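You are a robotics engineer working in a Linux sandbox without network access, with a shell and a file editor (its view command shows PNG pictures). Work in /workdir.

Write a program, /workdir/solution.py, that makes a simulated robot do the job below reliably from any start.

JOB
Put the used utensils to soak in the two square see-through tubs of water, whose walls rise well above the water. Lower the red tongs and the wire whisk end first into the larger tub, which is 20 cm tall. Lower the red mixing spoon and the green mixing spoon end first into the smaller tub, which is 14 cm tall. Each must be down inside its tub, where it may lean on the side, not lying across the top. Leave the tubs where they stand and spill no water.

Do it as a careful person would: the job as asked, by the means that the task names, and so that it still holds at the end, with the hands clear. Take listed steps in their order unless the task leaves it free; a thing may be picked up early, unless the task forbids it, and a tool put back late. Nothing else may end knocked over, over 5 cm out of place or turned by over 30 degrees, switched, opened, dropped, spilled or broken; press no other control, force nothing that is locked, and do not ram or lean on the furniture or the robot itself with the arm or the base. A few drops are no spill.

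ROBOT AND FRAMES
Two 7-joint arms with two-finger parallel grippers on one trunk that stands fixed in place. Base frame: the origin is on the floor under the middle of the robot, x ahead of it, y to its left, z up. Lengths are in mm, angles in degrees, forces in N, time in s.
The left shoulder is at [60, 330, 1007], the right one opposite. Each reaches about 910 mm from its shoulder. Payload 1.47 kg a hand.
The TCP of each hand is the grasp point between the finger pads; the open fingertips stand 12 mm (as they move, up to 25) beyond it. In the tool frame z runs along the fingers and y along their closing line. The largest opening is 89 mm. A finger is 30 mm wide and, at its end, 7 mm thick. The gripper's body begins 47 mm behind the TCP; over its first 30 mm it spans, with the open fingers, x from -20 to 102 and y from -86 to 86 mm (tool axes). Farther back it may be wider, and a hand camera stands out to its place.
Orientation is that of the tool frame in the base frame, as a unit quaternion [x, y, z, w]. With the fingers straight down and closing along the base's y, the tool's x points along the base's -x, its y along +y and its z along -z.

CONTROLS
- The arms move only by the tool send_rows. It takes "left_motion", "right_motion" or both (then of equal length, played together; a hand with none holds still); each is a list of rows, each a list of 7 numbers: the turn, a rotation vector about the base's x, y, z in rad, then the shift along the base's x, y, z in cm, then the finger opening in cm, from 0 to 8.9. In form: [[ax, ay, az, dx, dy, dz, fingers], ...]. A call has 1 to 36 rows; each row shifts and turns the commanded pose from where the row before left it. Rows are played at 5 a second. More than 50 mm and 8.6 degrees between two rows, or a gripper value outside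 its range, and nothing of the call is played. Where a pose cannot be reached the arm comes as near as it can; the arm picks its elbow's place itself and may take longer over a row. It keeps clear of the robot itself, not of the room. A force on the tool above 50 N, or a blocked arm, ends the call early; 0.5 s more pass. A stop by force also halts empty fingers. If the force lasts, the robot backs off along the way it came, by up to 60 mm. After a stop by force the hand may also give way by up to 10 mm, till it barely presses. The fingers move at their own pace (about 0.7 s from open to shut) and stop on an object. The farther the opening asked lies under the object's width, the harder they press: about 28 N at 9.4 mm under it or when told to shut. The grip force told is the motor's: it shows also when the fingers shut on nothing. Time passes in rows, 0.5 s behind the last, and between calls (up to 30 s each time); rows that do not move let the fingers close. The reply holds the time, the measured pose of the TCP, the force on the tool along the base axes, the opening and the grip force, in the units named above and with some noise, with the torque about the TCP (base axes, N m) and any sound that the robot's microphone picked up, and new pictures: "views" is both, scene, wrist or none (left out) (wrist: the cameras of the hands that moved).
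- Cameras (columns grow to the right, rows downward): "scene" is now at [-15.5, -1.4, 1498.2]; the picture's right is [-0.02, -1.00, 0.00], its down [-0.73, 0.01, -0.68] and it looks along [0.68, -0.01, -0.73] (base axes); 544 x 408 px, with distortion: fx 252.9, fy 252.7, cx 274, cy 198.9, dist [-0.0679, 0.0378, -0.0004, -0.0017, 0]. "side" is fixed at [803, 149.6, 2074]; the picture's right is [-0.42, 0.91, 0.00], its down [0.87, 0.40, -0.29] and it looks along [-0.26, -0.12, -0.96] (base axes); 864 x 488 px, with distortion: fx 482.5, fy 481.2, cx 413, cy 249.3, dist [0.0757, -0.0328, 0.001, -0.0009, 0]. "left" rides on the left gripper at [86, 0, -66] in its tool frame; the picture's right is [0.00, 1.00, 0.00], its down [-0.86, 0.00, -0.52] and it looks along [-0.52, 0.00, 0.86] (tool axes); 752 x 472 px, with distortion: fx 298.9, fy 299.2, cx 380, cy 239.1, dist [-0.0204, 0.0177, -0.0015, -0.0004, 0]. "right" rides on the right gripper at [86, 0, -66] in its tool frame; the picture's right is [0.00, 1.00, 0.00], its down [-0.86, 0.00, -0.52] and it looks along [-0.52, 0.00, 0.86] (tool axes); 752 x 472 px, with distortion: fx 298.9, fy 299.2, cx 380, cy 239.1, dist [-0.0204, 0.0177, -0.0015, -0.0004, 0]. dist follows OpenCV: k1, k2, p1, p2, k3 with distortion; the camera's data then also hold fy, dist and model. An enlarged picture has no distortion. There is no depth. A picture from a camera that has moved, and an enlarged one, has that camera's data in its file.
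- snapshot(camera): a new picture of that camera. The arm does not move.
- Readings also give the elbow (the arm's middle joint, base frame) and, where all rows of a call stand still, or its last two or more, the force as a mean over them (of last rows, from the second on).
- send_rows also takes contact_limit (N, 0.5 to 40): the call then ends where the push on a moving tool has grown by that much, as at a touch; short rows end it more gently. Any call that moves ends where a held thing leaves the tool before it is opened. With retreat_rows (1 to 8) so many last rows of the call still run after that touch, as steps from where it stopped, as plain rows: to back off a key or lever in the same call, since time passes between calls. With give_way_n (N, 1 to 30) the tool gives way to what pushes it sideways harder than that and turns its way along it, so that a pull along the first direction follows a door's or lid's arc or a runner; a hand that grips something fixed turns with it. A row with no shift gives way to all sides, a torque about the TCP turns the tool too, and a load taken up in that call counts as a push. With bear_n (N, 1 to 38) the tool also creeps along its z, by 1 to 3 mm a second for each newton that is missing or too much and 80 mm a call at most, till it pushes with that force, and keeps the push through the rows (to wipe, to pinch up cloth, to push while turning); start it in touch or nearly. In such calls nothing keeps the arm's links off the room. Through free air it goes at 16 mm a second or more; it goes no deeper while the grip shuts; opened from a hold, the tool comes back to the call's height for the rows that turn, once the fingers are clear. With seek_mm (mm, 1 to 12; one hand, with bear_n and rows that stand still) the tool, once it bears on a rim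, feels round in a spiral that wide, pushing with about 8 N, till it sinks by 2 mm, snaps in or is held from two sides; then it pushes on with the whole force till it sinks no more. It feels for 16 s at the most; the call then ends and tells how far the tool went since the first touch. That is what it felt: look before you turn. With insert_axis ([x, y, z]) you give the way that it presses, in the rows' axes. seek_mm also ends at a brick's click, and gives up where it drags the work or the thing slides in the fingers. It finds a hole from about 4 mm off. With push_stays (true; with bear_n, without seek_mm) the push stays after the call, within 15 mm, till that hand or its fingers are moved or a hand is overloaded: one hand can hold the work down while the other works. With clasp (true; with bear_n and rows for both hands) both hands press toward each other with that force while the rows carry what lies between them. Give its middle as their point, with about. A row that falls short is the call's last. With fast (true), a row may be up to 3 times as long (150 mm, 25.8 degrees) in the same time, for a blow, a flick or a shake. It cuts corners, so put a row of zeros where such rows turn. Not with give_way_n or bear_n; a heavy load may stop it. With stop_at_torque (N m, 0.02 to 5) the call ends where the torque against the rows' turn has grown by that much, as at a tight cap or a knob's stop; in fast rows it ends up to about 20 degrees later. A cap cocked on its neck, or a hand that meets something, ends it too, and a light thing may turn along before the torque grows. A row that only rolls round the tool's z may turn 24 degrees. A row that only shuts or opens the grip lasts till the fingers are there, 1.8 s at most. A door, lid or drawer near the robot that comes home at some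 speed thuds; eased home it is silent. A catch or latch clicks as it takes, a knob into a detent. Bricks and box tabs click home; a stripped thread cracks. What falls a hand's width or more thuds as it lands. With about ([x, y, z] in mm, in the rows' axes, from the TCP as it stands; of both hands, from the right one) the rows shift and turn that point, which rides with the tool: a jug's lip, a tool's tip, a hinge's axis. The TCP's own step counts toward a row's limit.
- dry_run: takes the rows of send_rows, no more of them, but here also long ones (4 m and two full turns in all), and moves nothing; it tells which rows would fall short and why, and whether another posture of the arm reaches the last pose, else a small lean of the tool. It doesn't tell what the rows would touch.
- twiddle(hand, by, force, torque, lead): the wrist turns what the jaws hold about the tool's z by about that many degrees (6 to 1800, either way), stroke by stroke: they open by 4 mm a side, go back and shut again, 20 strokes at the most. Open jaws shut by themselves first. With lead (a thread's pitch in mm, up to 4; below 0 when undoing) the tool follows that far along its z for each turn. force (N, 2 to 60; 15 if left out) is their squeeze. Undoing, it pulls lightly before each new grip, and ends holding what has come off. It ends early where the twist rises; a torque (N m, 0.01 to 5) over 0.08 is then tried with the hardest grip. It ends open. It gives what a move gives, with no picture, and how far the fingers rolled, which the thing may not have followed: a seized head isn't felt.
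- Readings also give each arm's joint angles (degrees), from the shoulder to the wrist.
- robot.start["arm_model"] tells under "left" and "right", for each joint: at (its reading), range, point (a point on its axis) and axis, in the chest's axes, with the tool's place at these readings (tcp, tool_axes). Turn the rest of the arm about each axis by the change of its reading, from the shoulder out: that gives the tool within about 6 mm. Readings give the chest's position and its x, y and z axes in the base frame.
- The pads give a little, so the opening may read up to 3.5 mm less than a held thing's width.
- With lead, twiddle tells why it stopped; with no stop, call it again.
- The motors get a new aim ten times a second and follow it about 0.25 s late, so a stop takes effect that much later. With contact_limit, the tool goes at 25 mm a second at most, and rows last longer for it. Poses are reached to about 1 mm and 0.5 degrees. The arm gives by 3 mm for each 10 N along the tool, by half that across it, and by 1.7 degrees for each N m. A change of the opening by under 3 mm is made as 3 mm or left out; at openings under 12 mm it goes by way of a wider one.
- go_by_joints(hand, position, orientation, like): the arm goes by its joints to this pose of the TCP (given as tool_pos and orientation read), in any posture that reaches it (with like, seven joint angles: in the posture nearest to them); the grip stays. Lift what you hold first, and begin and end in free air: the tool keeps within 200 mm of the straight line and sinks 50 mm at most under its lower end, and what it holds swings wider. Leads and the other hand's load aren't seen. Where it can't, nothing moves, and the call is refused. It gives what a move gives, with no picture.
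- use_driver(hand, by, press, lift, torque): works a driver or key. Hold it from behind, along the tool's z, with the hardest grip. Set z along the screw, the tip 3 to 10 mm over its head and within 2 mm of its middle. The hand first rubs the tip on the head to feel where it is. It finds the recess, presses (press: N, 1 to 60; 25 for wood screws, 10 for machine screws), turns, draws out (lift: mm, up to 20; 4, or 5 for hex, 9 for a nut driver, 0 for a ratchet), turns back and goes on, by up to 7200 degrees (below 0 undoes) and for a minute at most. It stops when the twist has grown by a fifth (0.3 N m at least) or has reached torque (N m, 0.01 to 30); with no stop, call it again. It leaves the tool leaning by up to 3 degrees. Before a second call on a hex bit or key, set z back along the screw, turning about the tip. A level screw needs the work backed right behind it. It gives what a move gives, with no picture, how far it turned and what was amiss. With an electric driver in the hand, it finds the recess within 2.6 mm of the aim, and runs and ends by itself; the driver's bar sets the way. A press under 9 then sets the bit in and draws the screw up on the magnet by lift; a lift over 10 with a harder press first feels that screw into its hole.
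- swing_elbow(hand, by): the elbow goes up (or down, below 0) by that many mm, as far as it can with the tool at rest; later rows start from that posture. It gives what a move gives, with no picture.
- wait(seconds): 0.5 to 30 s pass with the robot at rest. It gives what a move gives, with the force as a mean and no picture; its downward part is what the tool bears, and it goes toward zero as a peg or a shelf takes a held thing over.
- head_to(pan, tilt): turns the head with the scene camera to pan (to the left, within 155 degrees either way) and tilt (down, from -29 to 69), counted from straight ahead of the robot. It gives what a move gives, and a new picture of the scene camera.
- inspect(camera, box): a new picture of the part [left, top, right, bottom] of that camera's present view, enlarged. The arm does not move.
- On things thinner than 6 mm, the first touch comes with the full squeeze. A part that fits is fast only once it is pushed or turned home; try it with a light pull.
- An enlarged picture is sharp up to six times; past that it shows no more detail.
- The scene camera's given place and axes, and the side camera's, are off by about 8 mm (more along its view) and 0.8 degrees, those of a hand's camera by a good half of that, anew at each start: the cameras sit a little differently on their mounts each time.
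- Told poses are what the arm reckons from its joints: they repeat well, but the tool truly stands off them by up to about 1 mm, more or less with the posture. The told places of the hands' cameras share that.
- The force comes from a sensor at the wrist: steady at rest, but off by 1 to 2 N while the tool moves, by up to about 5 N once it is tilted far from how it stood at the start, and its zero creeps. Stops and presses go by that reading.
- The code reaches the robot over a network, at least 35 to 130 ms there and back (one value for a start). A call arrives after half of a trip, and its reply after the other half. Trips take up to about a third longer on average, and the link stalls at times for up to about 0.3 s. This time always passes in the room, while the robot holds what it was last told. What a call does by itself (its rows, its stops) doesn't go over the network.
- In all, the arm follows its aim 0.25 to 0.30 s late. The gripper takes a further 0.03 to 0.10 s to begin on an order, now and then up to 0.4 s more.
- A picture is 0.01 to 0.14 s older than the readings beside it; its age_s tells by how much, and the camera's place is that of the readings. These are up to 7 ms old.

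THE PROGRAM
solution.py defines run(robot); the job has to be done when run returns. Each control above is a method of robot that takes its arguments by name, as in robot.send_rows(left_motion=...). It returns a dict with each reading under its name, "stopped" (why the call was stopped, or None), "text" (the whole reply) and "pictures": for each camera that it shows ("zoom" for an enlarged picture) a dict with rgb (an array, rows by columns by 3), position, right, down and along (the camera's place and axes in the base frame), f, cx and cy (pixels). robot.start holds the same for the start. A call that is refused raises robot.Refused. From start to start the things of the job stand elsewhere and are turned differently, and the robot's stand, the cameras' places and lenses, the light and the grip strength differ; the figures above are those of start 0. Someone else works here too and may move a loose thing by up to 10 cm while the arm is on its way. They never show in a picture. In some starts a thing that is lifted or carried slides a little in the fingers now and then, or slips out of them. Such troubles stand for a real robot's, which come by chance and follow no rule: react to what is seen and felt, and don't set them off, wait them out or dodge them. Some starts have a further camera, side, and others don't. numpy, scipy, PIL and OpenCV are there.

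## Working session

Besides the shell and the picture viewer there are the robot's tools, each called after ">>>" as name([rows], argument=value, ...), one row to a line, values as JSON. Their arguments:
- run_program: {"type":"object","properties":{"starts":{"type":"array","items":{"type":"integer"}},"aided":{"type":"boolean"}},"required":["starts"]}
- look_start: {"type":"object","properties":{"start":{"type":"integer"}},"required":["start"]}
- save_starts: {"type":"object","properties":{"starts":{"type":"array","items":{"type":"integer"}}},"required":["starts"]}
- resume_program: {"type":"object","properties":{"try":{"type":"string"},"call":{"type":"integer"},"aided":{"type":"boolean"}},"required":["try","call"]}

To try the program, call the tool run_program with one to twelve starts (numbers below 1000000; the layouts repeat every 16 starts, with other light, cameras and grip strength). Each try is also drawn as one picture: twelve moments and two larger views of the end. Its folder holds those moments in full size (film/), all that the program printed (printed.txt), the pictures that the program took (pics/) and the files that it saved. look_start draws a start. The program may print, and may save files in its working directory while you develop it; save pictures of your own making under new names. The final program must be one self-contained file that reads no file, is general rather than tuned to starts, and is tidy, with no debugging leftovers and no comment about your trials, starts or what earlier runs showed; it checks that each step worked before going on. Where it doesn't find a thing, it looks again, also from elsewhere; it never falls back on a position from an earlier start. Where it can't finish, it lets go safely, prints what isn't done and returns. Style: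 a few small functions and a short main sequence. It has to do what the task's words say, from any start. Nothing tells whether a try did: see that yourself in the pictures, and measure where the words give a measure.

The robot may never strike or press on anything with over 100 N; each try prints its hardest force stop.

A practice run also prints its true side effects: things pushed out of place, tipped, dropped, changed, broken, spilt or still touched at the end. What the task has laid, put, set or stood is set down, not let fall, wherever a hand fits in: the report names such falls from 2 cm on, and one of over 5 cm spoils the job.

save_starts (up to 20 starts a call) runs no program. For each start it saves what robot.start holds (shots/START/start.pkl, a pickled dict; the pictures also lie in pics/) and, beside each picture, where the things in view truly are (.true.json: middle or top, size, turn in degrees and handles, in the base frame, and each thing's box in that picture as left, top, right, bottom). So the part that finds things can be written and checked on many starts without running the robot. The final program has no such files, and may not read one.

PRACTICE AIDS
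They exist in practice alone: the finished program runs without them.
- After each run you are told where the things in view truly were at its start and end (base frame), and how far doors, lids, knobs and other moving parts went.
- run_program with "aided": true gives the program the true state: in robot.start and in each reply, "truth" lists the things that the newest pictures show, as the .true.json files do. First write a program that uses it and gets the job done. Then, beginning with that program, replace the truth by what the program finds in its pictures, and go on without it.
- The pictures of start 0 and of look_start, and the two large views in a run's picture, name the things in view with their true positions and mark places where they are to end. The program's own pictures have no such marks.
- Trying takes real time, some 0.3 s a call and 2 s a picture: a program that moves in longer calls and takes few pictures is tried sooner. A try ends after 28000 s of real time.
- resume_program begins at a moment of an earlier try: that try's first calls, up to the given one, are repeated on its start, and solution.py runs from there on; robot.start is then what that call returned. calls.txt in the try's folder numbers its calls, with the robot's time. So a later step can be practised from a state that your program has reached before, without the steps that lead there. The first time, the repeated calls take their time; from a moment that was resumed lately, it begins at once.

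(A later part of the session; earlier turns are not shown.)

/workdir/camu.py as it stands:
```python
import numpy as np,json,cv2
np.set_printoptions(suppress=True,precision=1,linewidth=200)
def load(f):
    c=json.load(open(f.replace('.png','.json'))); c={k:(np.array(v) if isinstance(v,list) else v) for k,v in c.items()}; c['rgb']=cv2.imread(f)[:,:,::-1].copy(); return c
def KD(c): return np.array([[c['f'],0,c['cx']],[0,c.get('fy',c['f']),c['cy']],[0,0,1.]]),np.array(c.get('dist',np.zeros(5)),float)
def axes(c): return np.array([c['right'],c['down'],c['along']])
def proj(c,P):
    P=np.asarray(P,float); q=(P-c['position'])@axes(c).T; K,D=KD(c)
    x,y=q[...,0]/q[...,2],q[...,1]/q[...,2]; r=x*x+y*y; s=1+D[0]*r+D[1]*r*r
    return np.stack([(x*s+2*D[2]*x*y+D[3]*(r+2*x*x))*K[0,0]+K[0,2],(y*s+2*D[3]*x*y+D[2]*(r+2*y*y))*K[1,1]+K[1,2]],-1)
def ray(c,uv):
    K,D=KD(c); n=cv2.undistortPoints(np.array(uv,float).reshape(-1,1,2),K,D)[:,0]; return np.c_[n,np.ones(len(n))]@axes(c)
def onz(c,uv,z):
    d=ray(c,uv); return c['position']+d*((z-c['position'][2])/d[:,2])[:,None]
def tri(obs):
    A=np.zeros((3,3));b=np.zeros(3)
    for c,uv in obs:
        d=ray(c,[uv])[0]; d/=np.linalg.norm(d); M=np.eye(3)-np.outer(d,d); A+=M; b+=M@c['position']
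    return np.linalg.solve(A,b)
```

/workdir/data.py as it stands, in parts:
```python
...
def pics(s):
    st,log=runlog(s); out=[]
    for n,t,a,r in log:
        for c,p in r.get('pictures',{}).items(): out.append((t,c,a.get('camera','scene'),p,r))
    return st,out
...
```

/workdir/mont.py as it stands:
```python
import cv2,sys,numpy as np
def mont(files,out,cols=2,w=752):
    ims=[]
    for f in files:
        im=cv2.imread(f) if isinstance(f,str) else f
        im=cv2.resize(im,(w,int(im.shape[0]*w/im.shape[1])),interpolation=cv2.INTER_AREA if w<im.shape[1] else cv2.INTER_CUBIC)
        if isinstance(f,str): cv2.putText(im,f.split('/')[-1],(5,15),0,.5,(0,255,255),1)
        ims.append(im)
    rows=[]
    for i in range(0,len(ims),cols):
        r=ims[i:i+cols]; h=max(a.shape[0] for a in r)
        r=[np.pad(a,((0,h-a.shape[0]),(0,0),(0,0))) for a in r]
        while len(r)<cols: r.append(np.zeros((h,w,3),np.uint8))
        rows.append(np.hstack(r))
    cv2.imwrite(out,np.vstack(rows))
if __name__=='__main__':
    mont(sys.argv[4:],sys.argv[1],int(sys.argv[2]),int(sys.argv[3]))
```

View /workdir/my/a.png

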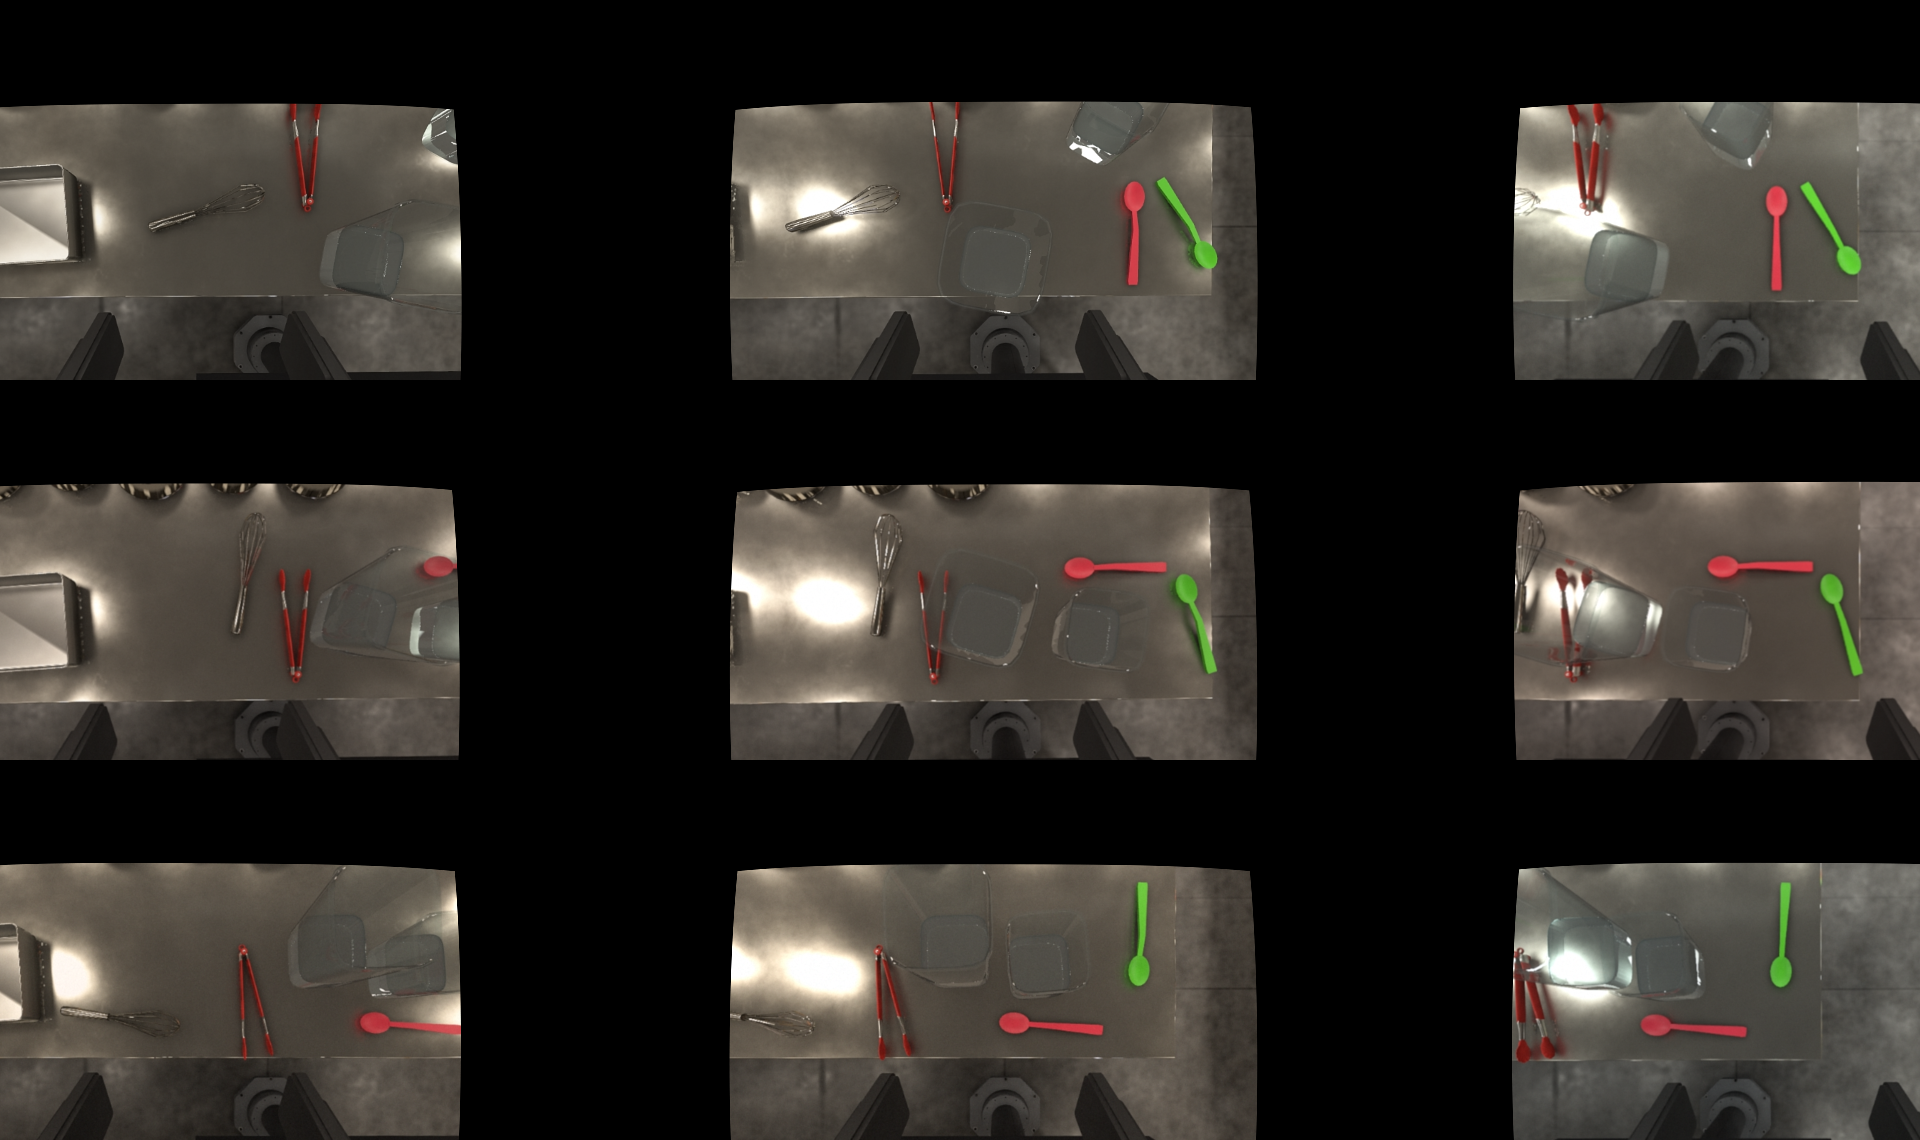

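```bash
cd /workdir; cat > t1.py <<'E'
from data import *
from camu import *
from mont import mont
def blue(rgb):
    f=cv2.GaussianBlur(rgb.astype('f4'),(0,0),1.5)+4
    b=np.log((f[...,1]+f[...,2])/2/f[...,0]); return b-np.median(b[100:300,150:600])
def tex(rgb):
    g=np.log(rgb.astype('f4').mean(2)+15); return np.abs(cv2.GaussianBlur(g,(0,0),.7)-cv2.GaussianBlur(g,(0,0),2))
ims=[]
for s in (18,21,25,27):
    st,P=pics(s)
    a=[p for t,c,cam,p,r in P if t.startswith('clear')][-1]
    b=[p for t,c,cam,p,r in P if t=='survey' and c!='zoom'][1]
    w=[p for t,c,cam,p,r in P if t=='whisk'][0]
    g=lambda x:cv2.cvtColor(np.clip(x,0,255).astype('u1'),cv2.COLOR_GRAY2BGR)
    ims+=[g(100+blue(a['rgb'])*800),g(100+blue(b['rgb'])*800),g(tex(w['rgb'])*2500)]
mont(ims,'my/a.png',3,600)
E
python3 t1.py
```

```text
(no output)
```

View /workdir/my/a.png

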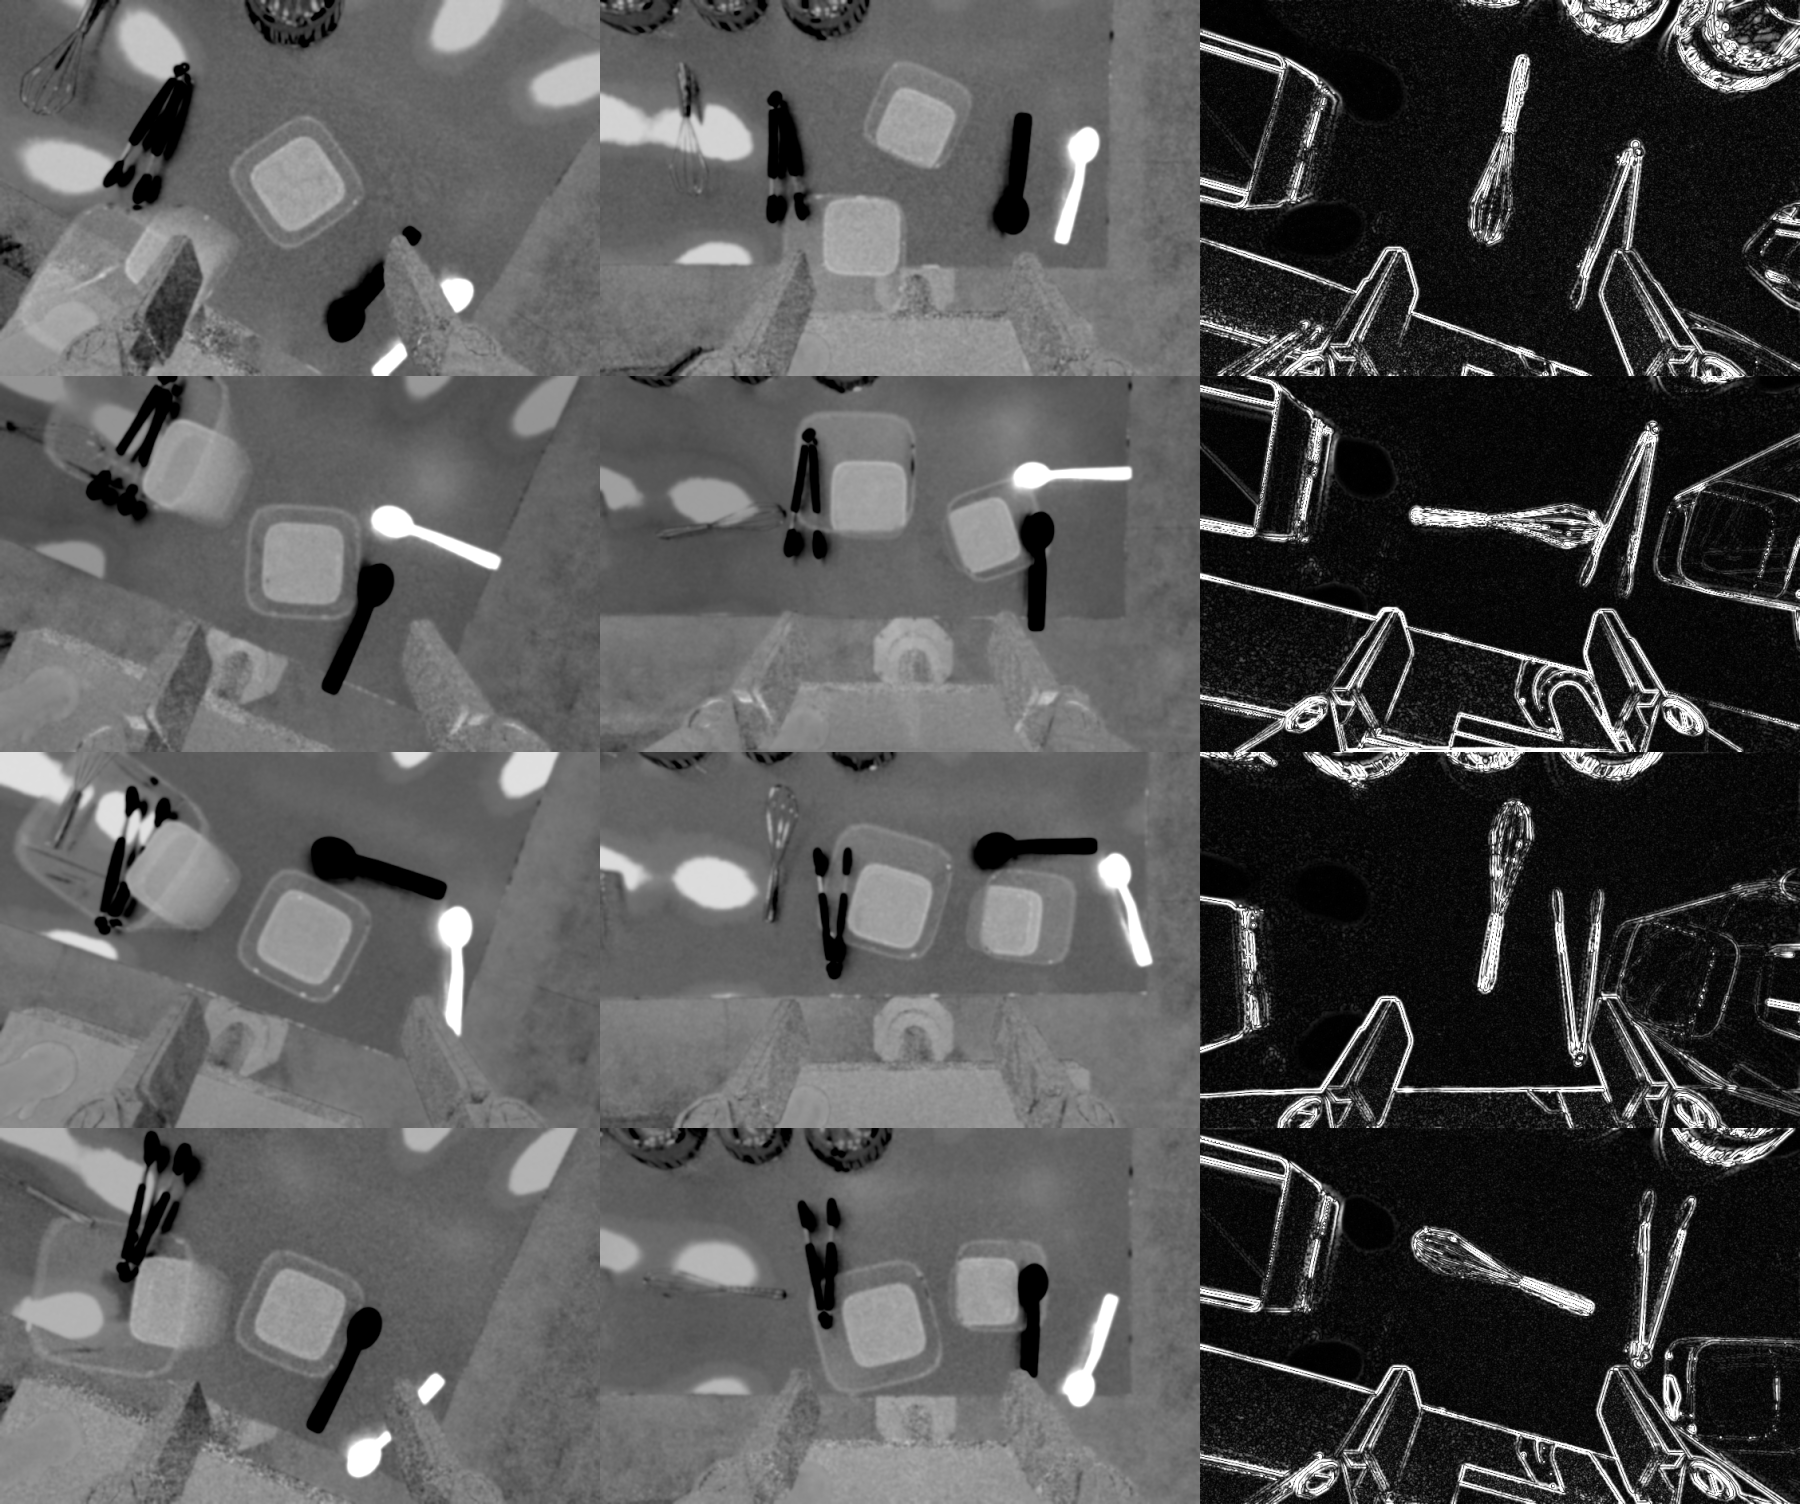

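```bash
mkdir -p /workdir/src; cd /workdir; cat > src/a_geo.py <<'E'
"""Stand four utensils, working end down, in two tubs of water.

Poses are 4x4 matrices in the base frame, lengths are in mm. A utensil's frame lies under the
end of its handle with x toward the working end; a tub's frame lies under its middle.
"""
from collections import namedtuple

import cv2
import numpy as np
from scipy.optimize import minimize
from scipy.spatial.transform import Rotation


class Trouble(Exception):
    """A step did not work."""


# ---------------------------------------------------------------- geometry

def pose(at=(0, 0, 0), axes=np.eye(3)):
    """Poses from places and rotation matrices, singly or in arrays."""
    at, axes = np.asarray(at, float), np.asarray(axes, float)
    out = np.zeros(np.broadcast_shapes(at.shape[:-1], axes.shape[:-2]) + (4, 4))
    out[..., :3, :3], out[..., :3, 3], out[..., 3, 3] = axes, at, 1
    return out


def turn(axis, degrees):
    """Poses turned about the axis 'x', 'y' or 'z'."""
    vector = np.radians(degrees)[..., None] * np.eye(3)["xyz".index(axis)]
    return pose(axes=Rotation.from_rotvec(vector).as_matrix())


def shift(x=0, y=0, z=0):
    return pose(np.stack(np.broadcast_arrays(x, y, z), -1))


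def carry(frame, points):
    """Points (..., n, 3) given in a frame (..., 4, 4), in the frame's parent."""
    return points @ np.swapaxes(frame[..., :3, :3], -1, -2) + frame[..., None, :3, 3]


def unit(vector):
    return vector / np.linalg.norm(vector, axis=-1, keepdims=True)


def grid(*values):
    """All combinations of the values, one array for each list given."""
    return [axis.ravel() for axis in np.meshgrid(*values, indexing="ij")]


def chain(*nodes, step=12):
    """Balls (x, y, z, radius) strung along a line through the nodes."""
    nodes = np.array(nodes, float)
    run = np.r_[0, np.cumsum(np.linalg.norm(np.diff(nodes[:, :3], axis=0), axis=1))]
    places = np.linspace(0, run[-1], int(run[-1] / step) + 2)
    return np.stack([np.interp(places, run, column) for column in nodes.T], 1)


def square_distance(xy, half, corner=30):
    """Signed distance from the outline of a square with round corners."""
    over = np.abs(xy) - np.asarray(half - corner)[..., None]
    return np.linalg.norm(over.clip(0), axis=-1) + over.max(-1).clip(None, 0) - corner


# ---------------------------------------------------------------- the things

Utensil = namedtuple("Utensil", "cue length strokes")
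Tub = namedtuple("Tub", "height foot rim water level")

SPOON = [[(9, 0, 4, 11.5), (130, 0, 14, 6.5), (184, 0, 11, 5.5)],
         [(198, 0, 11, 16), (220, 0, 11, 26), (243, 0, 11, 17)]]
UTENSILS = {
    "tongs": Utensil("red", 278, [[(7, 0, 22, 7), (18, 0, 22, 8)]] + [
        [(38, 8 * side, 15, 3.5), (275, 33 * side, 15, 3.5)] for side in (-1, 1)]),
    "whisk": Utensil("wire", 293, [[(11, 0, 12, 11.5), (116, 0, 19, 8.5)],
                                   [(130, 0, 20, 6), (240, 0, 28, 31), (266, 0, 29, 27)]]),
    "red spoon": Utensil("red", 260, SPOON),
    "green spoon": Utensil("green", 260, SPOON),
}
TUBS = {"large tub": Tub(200, 76, 85, 75, 55), "small tub": Tub(140, 66, 75, 66, 45)}


def balls_of(name, step=12):
    return np.vstack([chain(*stroke, step=step) for stroke in UTENSILS[name].strokes])


E
cat > src/b_vis.py <<'E'
# ---------------------------------------------------------------- seeing

def project(picture, points):
    """Pixel coordinates of points in the base frame."""
    seen = (points - picture["position"]) @ np.array([picture[k] for k in ("right", "down", "along")]).T
    x, y = np.moveaxis((seen[..., :2] / seen[..., 2:].clip(1)).clip(-3, 3), -1, 0)
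    k1, k2, p1, p2, _ = picture.get("dist", np.zeros(5))
    r2 = x * x + y * y
    radial = 1 + k1 * r2 + k2 * r2 * r2
    u = x * radial + 2 * p1 * x * y + p2 * (r2 + 2 * x * x)
    v = y * radial + 2 * p2 * x * y + p1 * (r2 + 2 * y * y)
    return u * picture["f"] + picture["cx"], v * picture.get("fy", picture["f"]) + picture["cy"]


def blur(image, sigma):
    return cv2.GaussianBlur(image, (0, 0), sigma)


def ramp(value, low, high):
    return np.clip((value - low) / (high - low), 0, 1)


def cues(picture):
    """Maps from 0 to 1 of what looks red, green, like wire and like water."""
    if "cues" not in picture:
        rgb = picture["rgb"].astype(np.float32)
        r, g, b = np.moveaxis(np.log(blur(rgb, 0.7) + 8), -1, 0)
        middle = np.s_[len(r) // 6:len(r) * 3 // 5, r.shape[1] // 4:r.shape[1] * 3 // 4]
        red, green, blue = (tint - np.median(tint[middle])
                            for tint in (r - np.maximum(g, b), g - np.maximum(r, b), (g + b) / 2 - r))
        red, green = ramp(red, 0.45, 0.9), ramp(green, 0.25, 0.55)
        grey = np.log(rgb.mean(2) + 15)
        fine = blur(np.abs(blur(grey, 0.7) - blur(grey, 2)), 1)
        coloured = cv2.dilate(np.maximum(red, green), np.ones((7, 7), np.uint8))
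        glare = cv2.dilate(ramp(rgb.max(2), 225, 245), np.ones((7, 7), np.uint8))
        picture["cues"] = {
            "red": red, "green": green,
            "wire": ramp(fine - np.median(fine[middle]), 0.012, 0.045) * (1 - coloured),
            "water": ramp(blur(blue, 1), 0.03, 0.085) * (1 - np.maximum(coloured, glare))}
    return picture["cues"]


def outline_distance(name, xy):
    """Signed distance from a thing's outline as seen from above, and its height there."""
    if name in TUBS:
        return square_distance(xy, TUBS[name].water, 26), np.full(len(xy), TUBS[name].level)
    balls = balls_of(name, step=3)
    gaps = np.linalg.norm(xy[:, None] - balls[:, :2], axis=2) - balls[:, 3]
    return gaps.min(1), balls[gaps.argmin(1), 2]


def template(name, spacing, band):
    """Points on and around a thing, with weights that average to 1 on it and to -1 around it."""
    xy = np.stack(grid(np.arange(-110, 320, spacing), np.arange(-110, 110, spacing)), 1) + spacing / 2
    gap, height = outline_distance(name, xy)
    inside, around = (gap < 0) & (gap > -2 * band), (gap > 1.5) & (gap < 1.5 + band)
    weights = inside / inside.sum() - around / around.sum()
    return np.c_[xy, height][weights != 0], weights[weights != 0]


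def sample(image, picture, points):
    u, v = (np.atleast_2d(c).astype(np.float32) for c in project(picture, points))
    return cv2.remap(image, u, v, cv2.INTER_LINEAR)


def cue_of(name, picture):
    return cues(picture)["water" if name in TUBS else UTENSILS[name].cue]


def search(name, picture, table, cell=4, avoid=()):
    """The best (x, y, yaw) for a thing in a picture taken from above, not near places to avoid."""
    points, weights = template(name, 2, 14)
    middle = np.r_[points[:, :2].mean(0), 0]
    span = np.arange(-600, 601, cell)
    x, y = np.meshgrid(picture["position"][0] + span, picture["position"][1] + span, indexing="ij")
    view = sample(cue_of(name, picture), picture, np.dstack([x, y, 0 * x + table + points[:, 2].mean()]))
    barred = sum(np.hypot(x - place[0], y - place[1]) < 130 for place in avoid)
    best = (-np.inf,)
    for yaw in np.arange(0, 90 if name in TUBS else 360, 4):
        cells = np.rint(carry(turn("z", yaw), points - middle)[:, :2] / cell).astype(int) + 180 // cell
        kernel = np.zeros((360 // cell + 1,) * 2, np.float32)
        np.add.at(kernel, tuple(cells.T), weights)
        scores = cv2.filter2D(view, -1, kernel, borderType=cv2.BORDER_CONSTANT) - barred
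        i = scores.argmax()
        origin = carry(turn("z", yaw), -middle[None])[0, :2] + (x.flat[i], y.flat[i])
        best = max(best, (scores.flat[i], *origin, yaw))
    return np.array(best[1:])


def polish(score, start, steps):
    """The values near the start where the score is highest, and that score."""
    simplex = start + np.vstack([np.zeros(len(steps)), np.diag(steps)])
    fit = minimize(lambda values: -score(values), start, method="Nelder-Mead",
                   options={"initial_simplex": simplex, "xatol": 0.1, "fatol": 1e-4})
    return fit.x, -fit.fun


def locate(name, picture, table, avoid=()):
    """The pose of a thing on the table, and how well it matches the picture, from 0 to 1."""
    image = cue_of(name, picture)
    points, weights = template(name, 2, 8)

    def frame(values):
        return shift(values[0], values[1], table) @ turn("z", values[2])

    values, score = polish(lambda v: sample(image, picture, carry(frame(v), points))[0] @ weights,
                           search(name, picture, table, avoid=avoid), [4, 4, 2])
    return frame(values), score


E
cat > t2.py <<'E'
from data import *
import time,sys
exec(open('src/a_geo.py').read()+open('src/b_vis.py').read())
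np.set_printoptions(suppress=True,precision=1,linewidth=200)
L=json.load(open('layouts.json'))
def tpose(l,name):
    k=name.split()[0]; x,y,a=l[k]; M=shift(x,y,860)@turn('z',a)
    if name in TUBS: return M
    if name=='tongs': return M@shift(-126,-15,0)@turn('z',0)
    return M@shift(-UTENSILS[name].length/2)
def err(name,F,l):
    D=np.linalg.inv(tpose(l,name))@F; a=np.degrees(np.arctan2(D[1,0],D[0,0]))
    if name in TUBS: a=(a+45)%90-45; return np.r_[F[:2,3]-tpose(l,name)[:2,3],a]
    return np.r_[D[:2,3],a]
if __name__=='__main__':
  t0=time.time()
  for s in range(16,32):
    st,P=pics(s); l=L[str(s-16)]; out=f'{s} '
    for name in [*UTENSILS,*TUBS]:
        tag={'tongs':'tongs','whisk':'whisk','large tub':'clear tub200','small tub':'clear tub140'}.get(name,'mixing spoon')
        c=[p for t,c,cam,p,r in P if t==tag]
        if not c: out+=' '*30; continue
        mid=np.array(l[name.split()[0]][:2]); p=min(c,key=lambda p:np.linalg.norm(p['position'][:2]-mid))
        F,sc=locate(name,p,860); e=err(name,F,l); out+='| %s %.2f %5.1f %5.1f %5.1f '%(name[:3],sc,*e)
    print(out)
  print(time.time()-t0)
E
python3 t2.py
```

```text
16 | ton 0.64 -23.8   1.0   0.4 | whi 0.45   1.1   0.9  -0.2 | red 0.84  -6.3  -1.5   0.1 | gre 0.92  -5.3   2.9  -0.9 | lar 0.64   3.6   0.9   0.6                               
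17 | ton 0.66 -23.5   1.7   0.2 | whi 0.72   2.9   2.0   1.2 | red 0.82   3.1   1.5  -0.1 | gre 0.86   4.0   0.8   0.3                               | sma 0.47   1.5   2.3   1.3 
18 | ton 0.59 -17.4   4.1  -0.5 | whi 0.56   2.3   3.8  -0.7 | red 0.90   2.9  -9.3   0.8 | gre 0.92  -3.1   7.5  -0.3 | lar 0.63  -5.8  -1.8  -0.8 | sma 0.69  -4.0   7.6   0.4 
19 | ton 0.61 -15.3   0.5   0.3 | whi 0.71  -1.0   3.5   0.5 | red 0.87  -4.4  -0.1  -0.1 | gre 0.90   3.9  -1.6  -0.1 | lar 0.74   5.8  -1.8   0.7                               
20 | ton 0.62 -18.1   2.3  -0.0 | whi 0.39 379.7  62.3 -96.2 | red 0.90   3.4  -2.6  -0.3 | gre 0.92  -3.0   1.7   0.2 | lar 0.73   4.0   2.3   0.4                               
21 | ton 0.59 -22.5   0.6   0.0 | whi 0.66  -0.5   2.2   0.3 | red 0.87  -2.6  -0.3   0.1 | gre 0.86   1.8   1.5   0.3 | lar 0.72   3.5  -1.9  -0.4 | sma 0.47  -2.0  -0.5  -0.3 
22 | ton 0.69 -24.6   3.5   0.2 | whi 0.52  -1.0   3.9  -0.7 | red 0.75  -2.8  10.2  -0.7 | gre 0.91  -2.4  -6.2  -1.0 | lar 0.70  -3.5  -4.7  -0.1                               
23 | ton 0.58 -20.9   8.7   0.4 | whi 0.73   4.0  -9.0   0.2 | red 0.86  -6.4  -2.3   0.0 | gre 0.92  -7.0  -0.5   0.4 | lar 0.65   2.0  -9.8   0.3 | sma 0.72  -3.6  -3.1   0.7 
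24 | ton 0.55 -21.9   1.6  -0.4 | whi 0.61  -0.8  -1.6   0.5 | red 0.85   3.7  -1.9  -0.7 | gre 0.93  -3.1   6.6  -0.7 | lar 0.61   0.4   1.2   0.3 | sma 0.66   7.3  -1.3  -0.1 
25 | ton 0.58 -23.9   2.9   0.7 | whi 0.58  -4.0   2.9   0.1 | red 0.83  -1.6   1.2  -0.1 | gre 0.88  -1.3  -0.5  -0.4 | lar 0.75  -2.1   4.4   1.0 | sma 0.50  -0.8  -1.9   0.1 
26 | ton 0.59 -21.3   5.1   0.2 | whi 0.50   2.3   3.0   1.0 | red 0.89  -4.3   4.9  -0.2 | gre 0.91   3.0  -5.7  -0.2 | lar 0.66   0.9   5.3   0.4 | sma 0.67   6.3  -2.8   0.6 
27 | ton 0.61 -23.6  -2.5  -0.4 | whi 0.58   0.2   1.2  -0.3 | red 0.87  -6.1   1.2   0.7 | gre 0.92   4.9  -3.4   0.2 | lar 0.63  -4.4  -3.5   0.1 | sma 0.62  -4.3   3.2   0.4 
28 | ton 0.58 -19.0   5.5  -0.4 | whi 0.66  -0.6  -0.6  -0.6 | red 0.83   0.2  -1.6  -0.0 | gre 0.90  -0.0   1.2   0.1                                                             
29 | ton 0.60 -27.4  -3.5   0.5 | whi 0.63   0.7   0.5   0.6 | red 0.83  -1.5  -3.8   0.8 | gre 0.87   1.0   3.6  -0.1 | lar 0.62   5.2   1.4  -0.1 | sma 0.45   2.8  -2.6   0.5 
30 | ton 0.57 -13.6   0.1   1.2 | whi 0.52  -2.4   4.2   0.3 | red 0.85   6.7  -2.9  -0.1 | gre 0.91  -6.0   4.7  -0.4 | lar 0.65   9.1  -0.1   1.3 | sma 0.50   8.2  -1.2  -0.0 
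31 | ton 0.61 -20.9  -4.4   0.5 | whi 0.67  -4.0   3.5  -0.1 | red 0.82  -1.6  -0.0  -0.0 | gre 0.92  -1.0   0.8  -0.2 | lar 0.76  -0.9  -5.0   0.2                               
37.14284324645996
```

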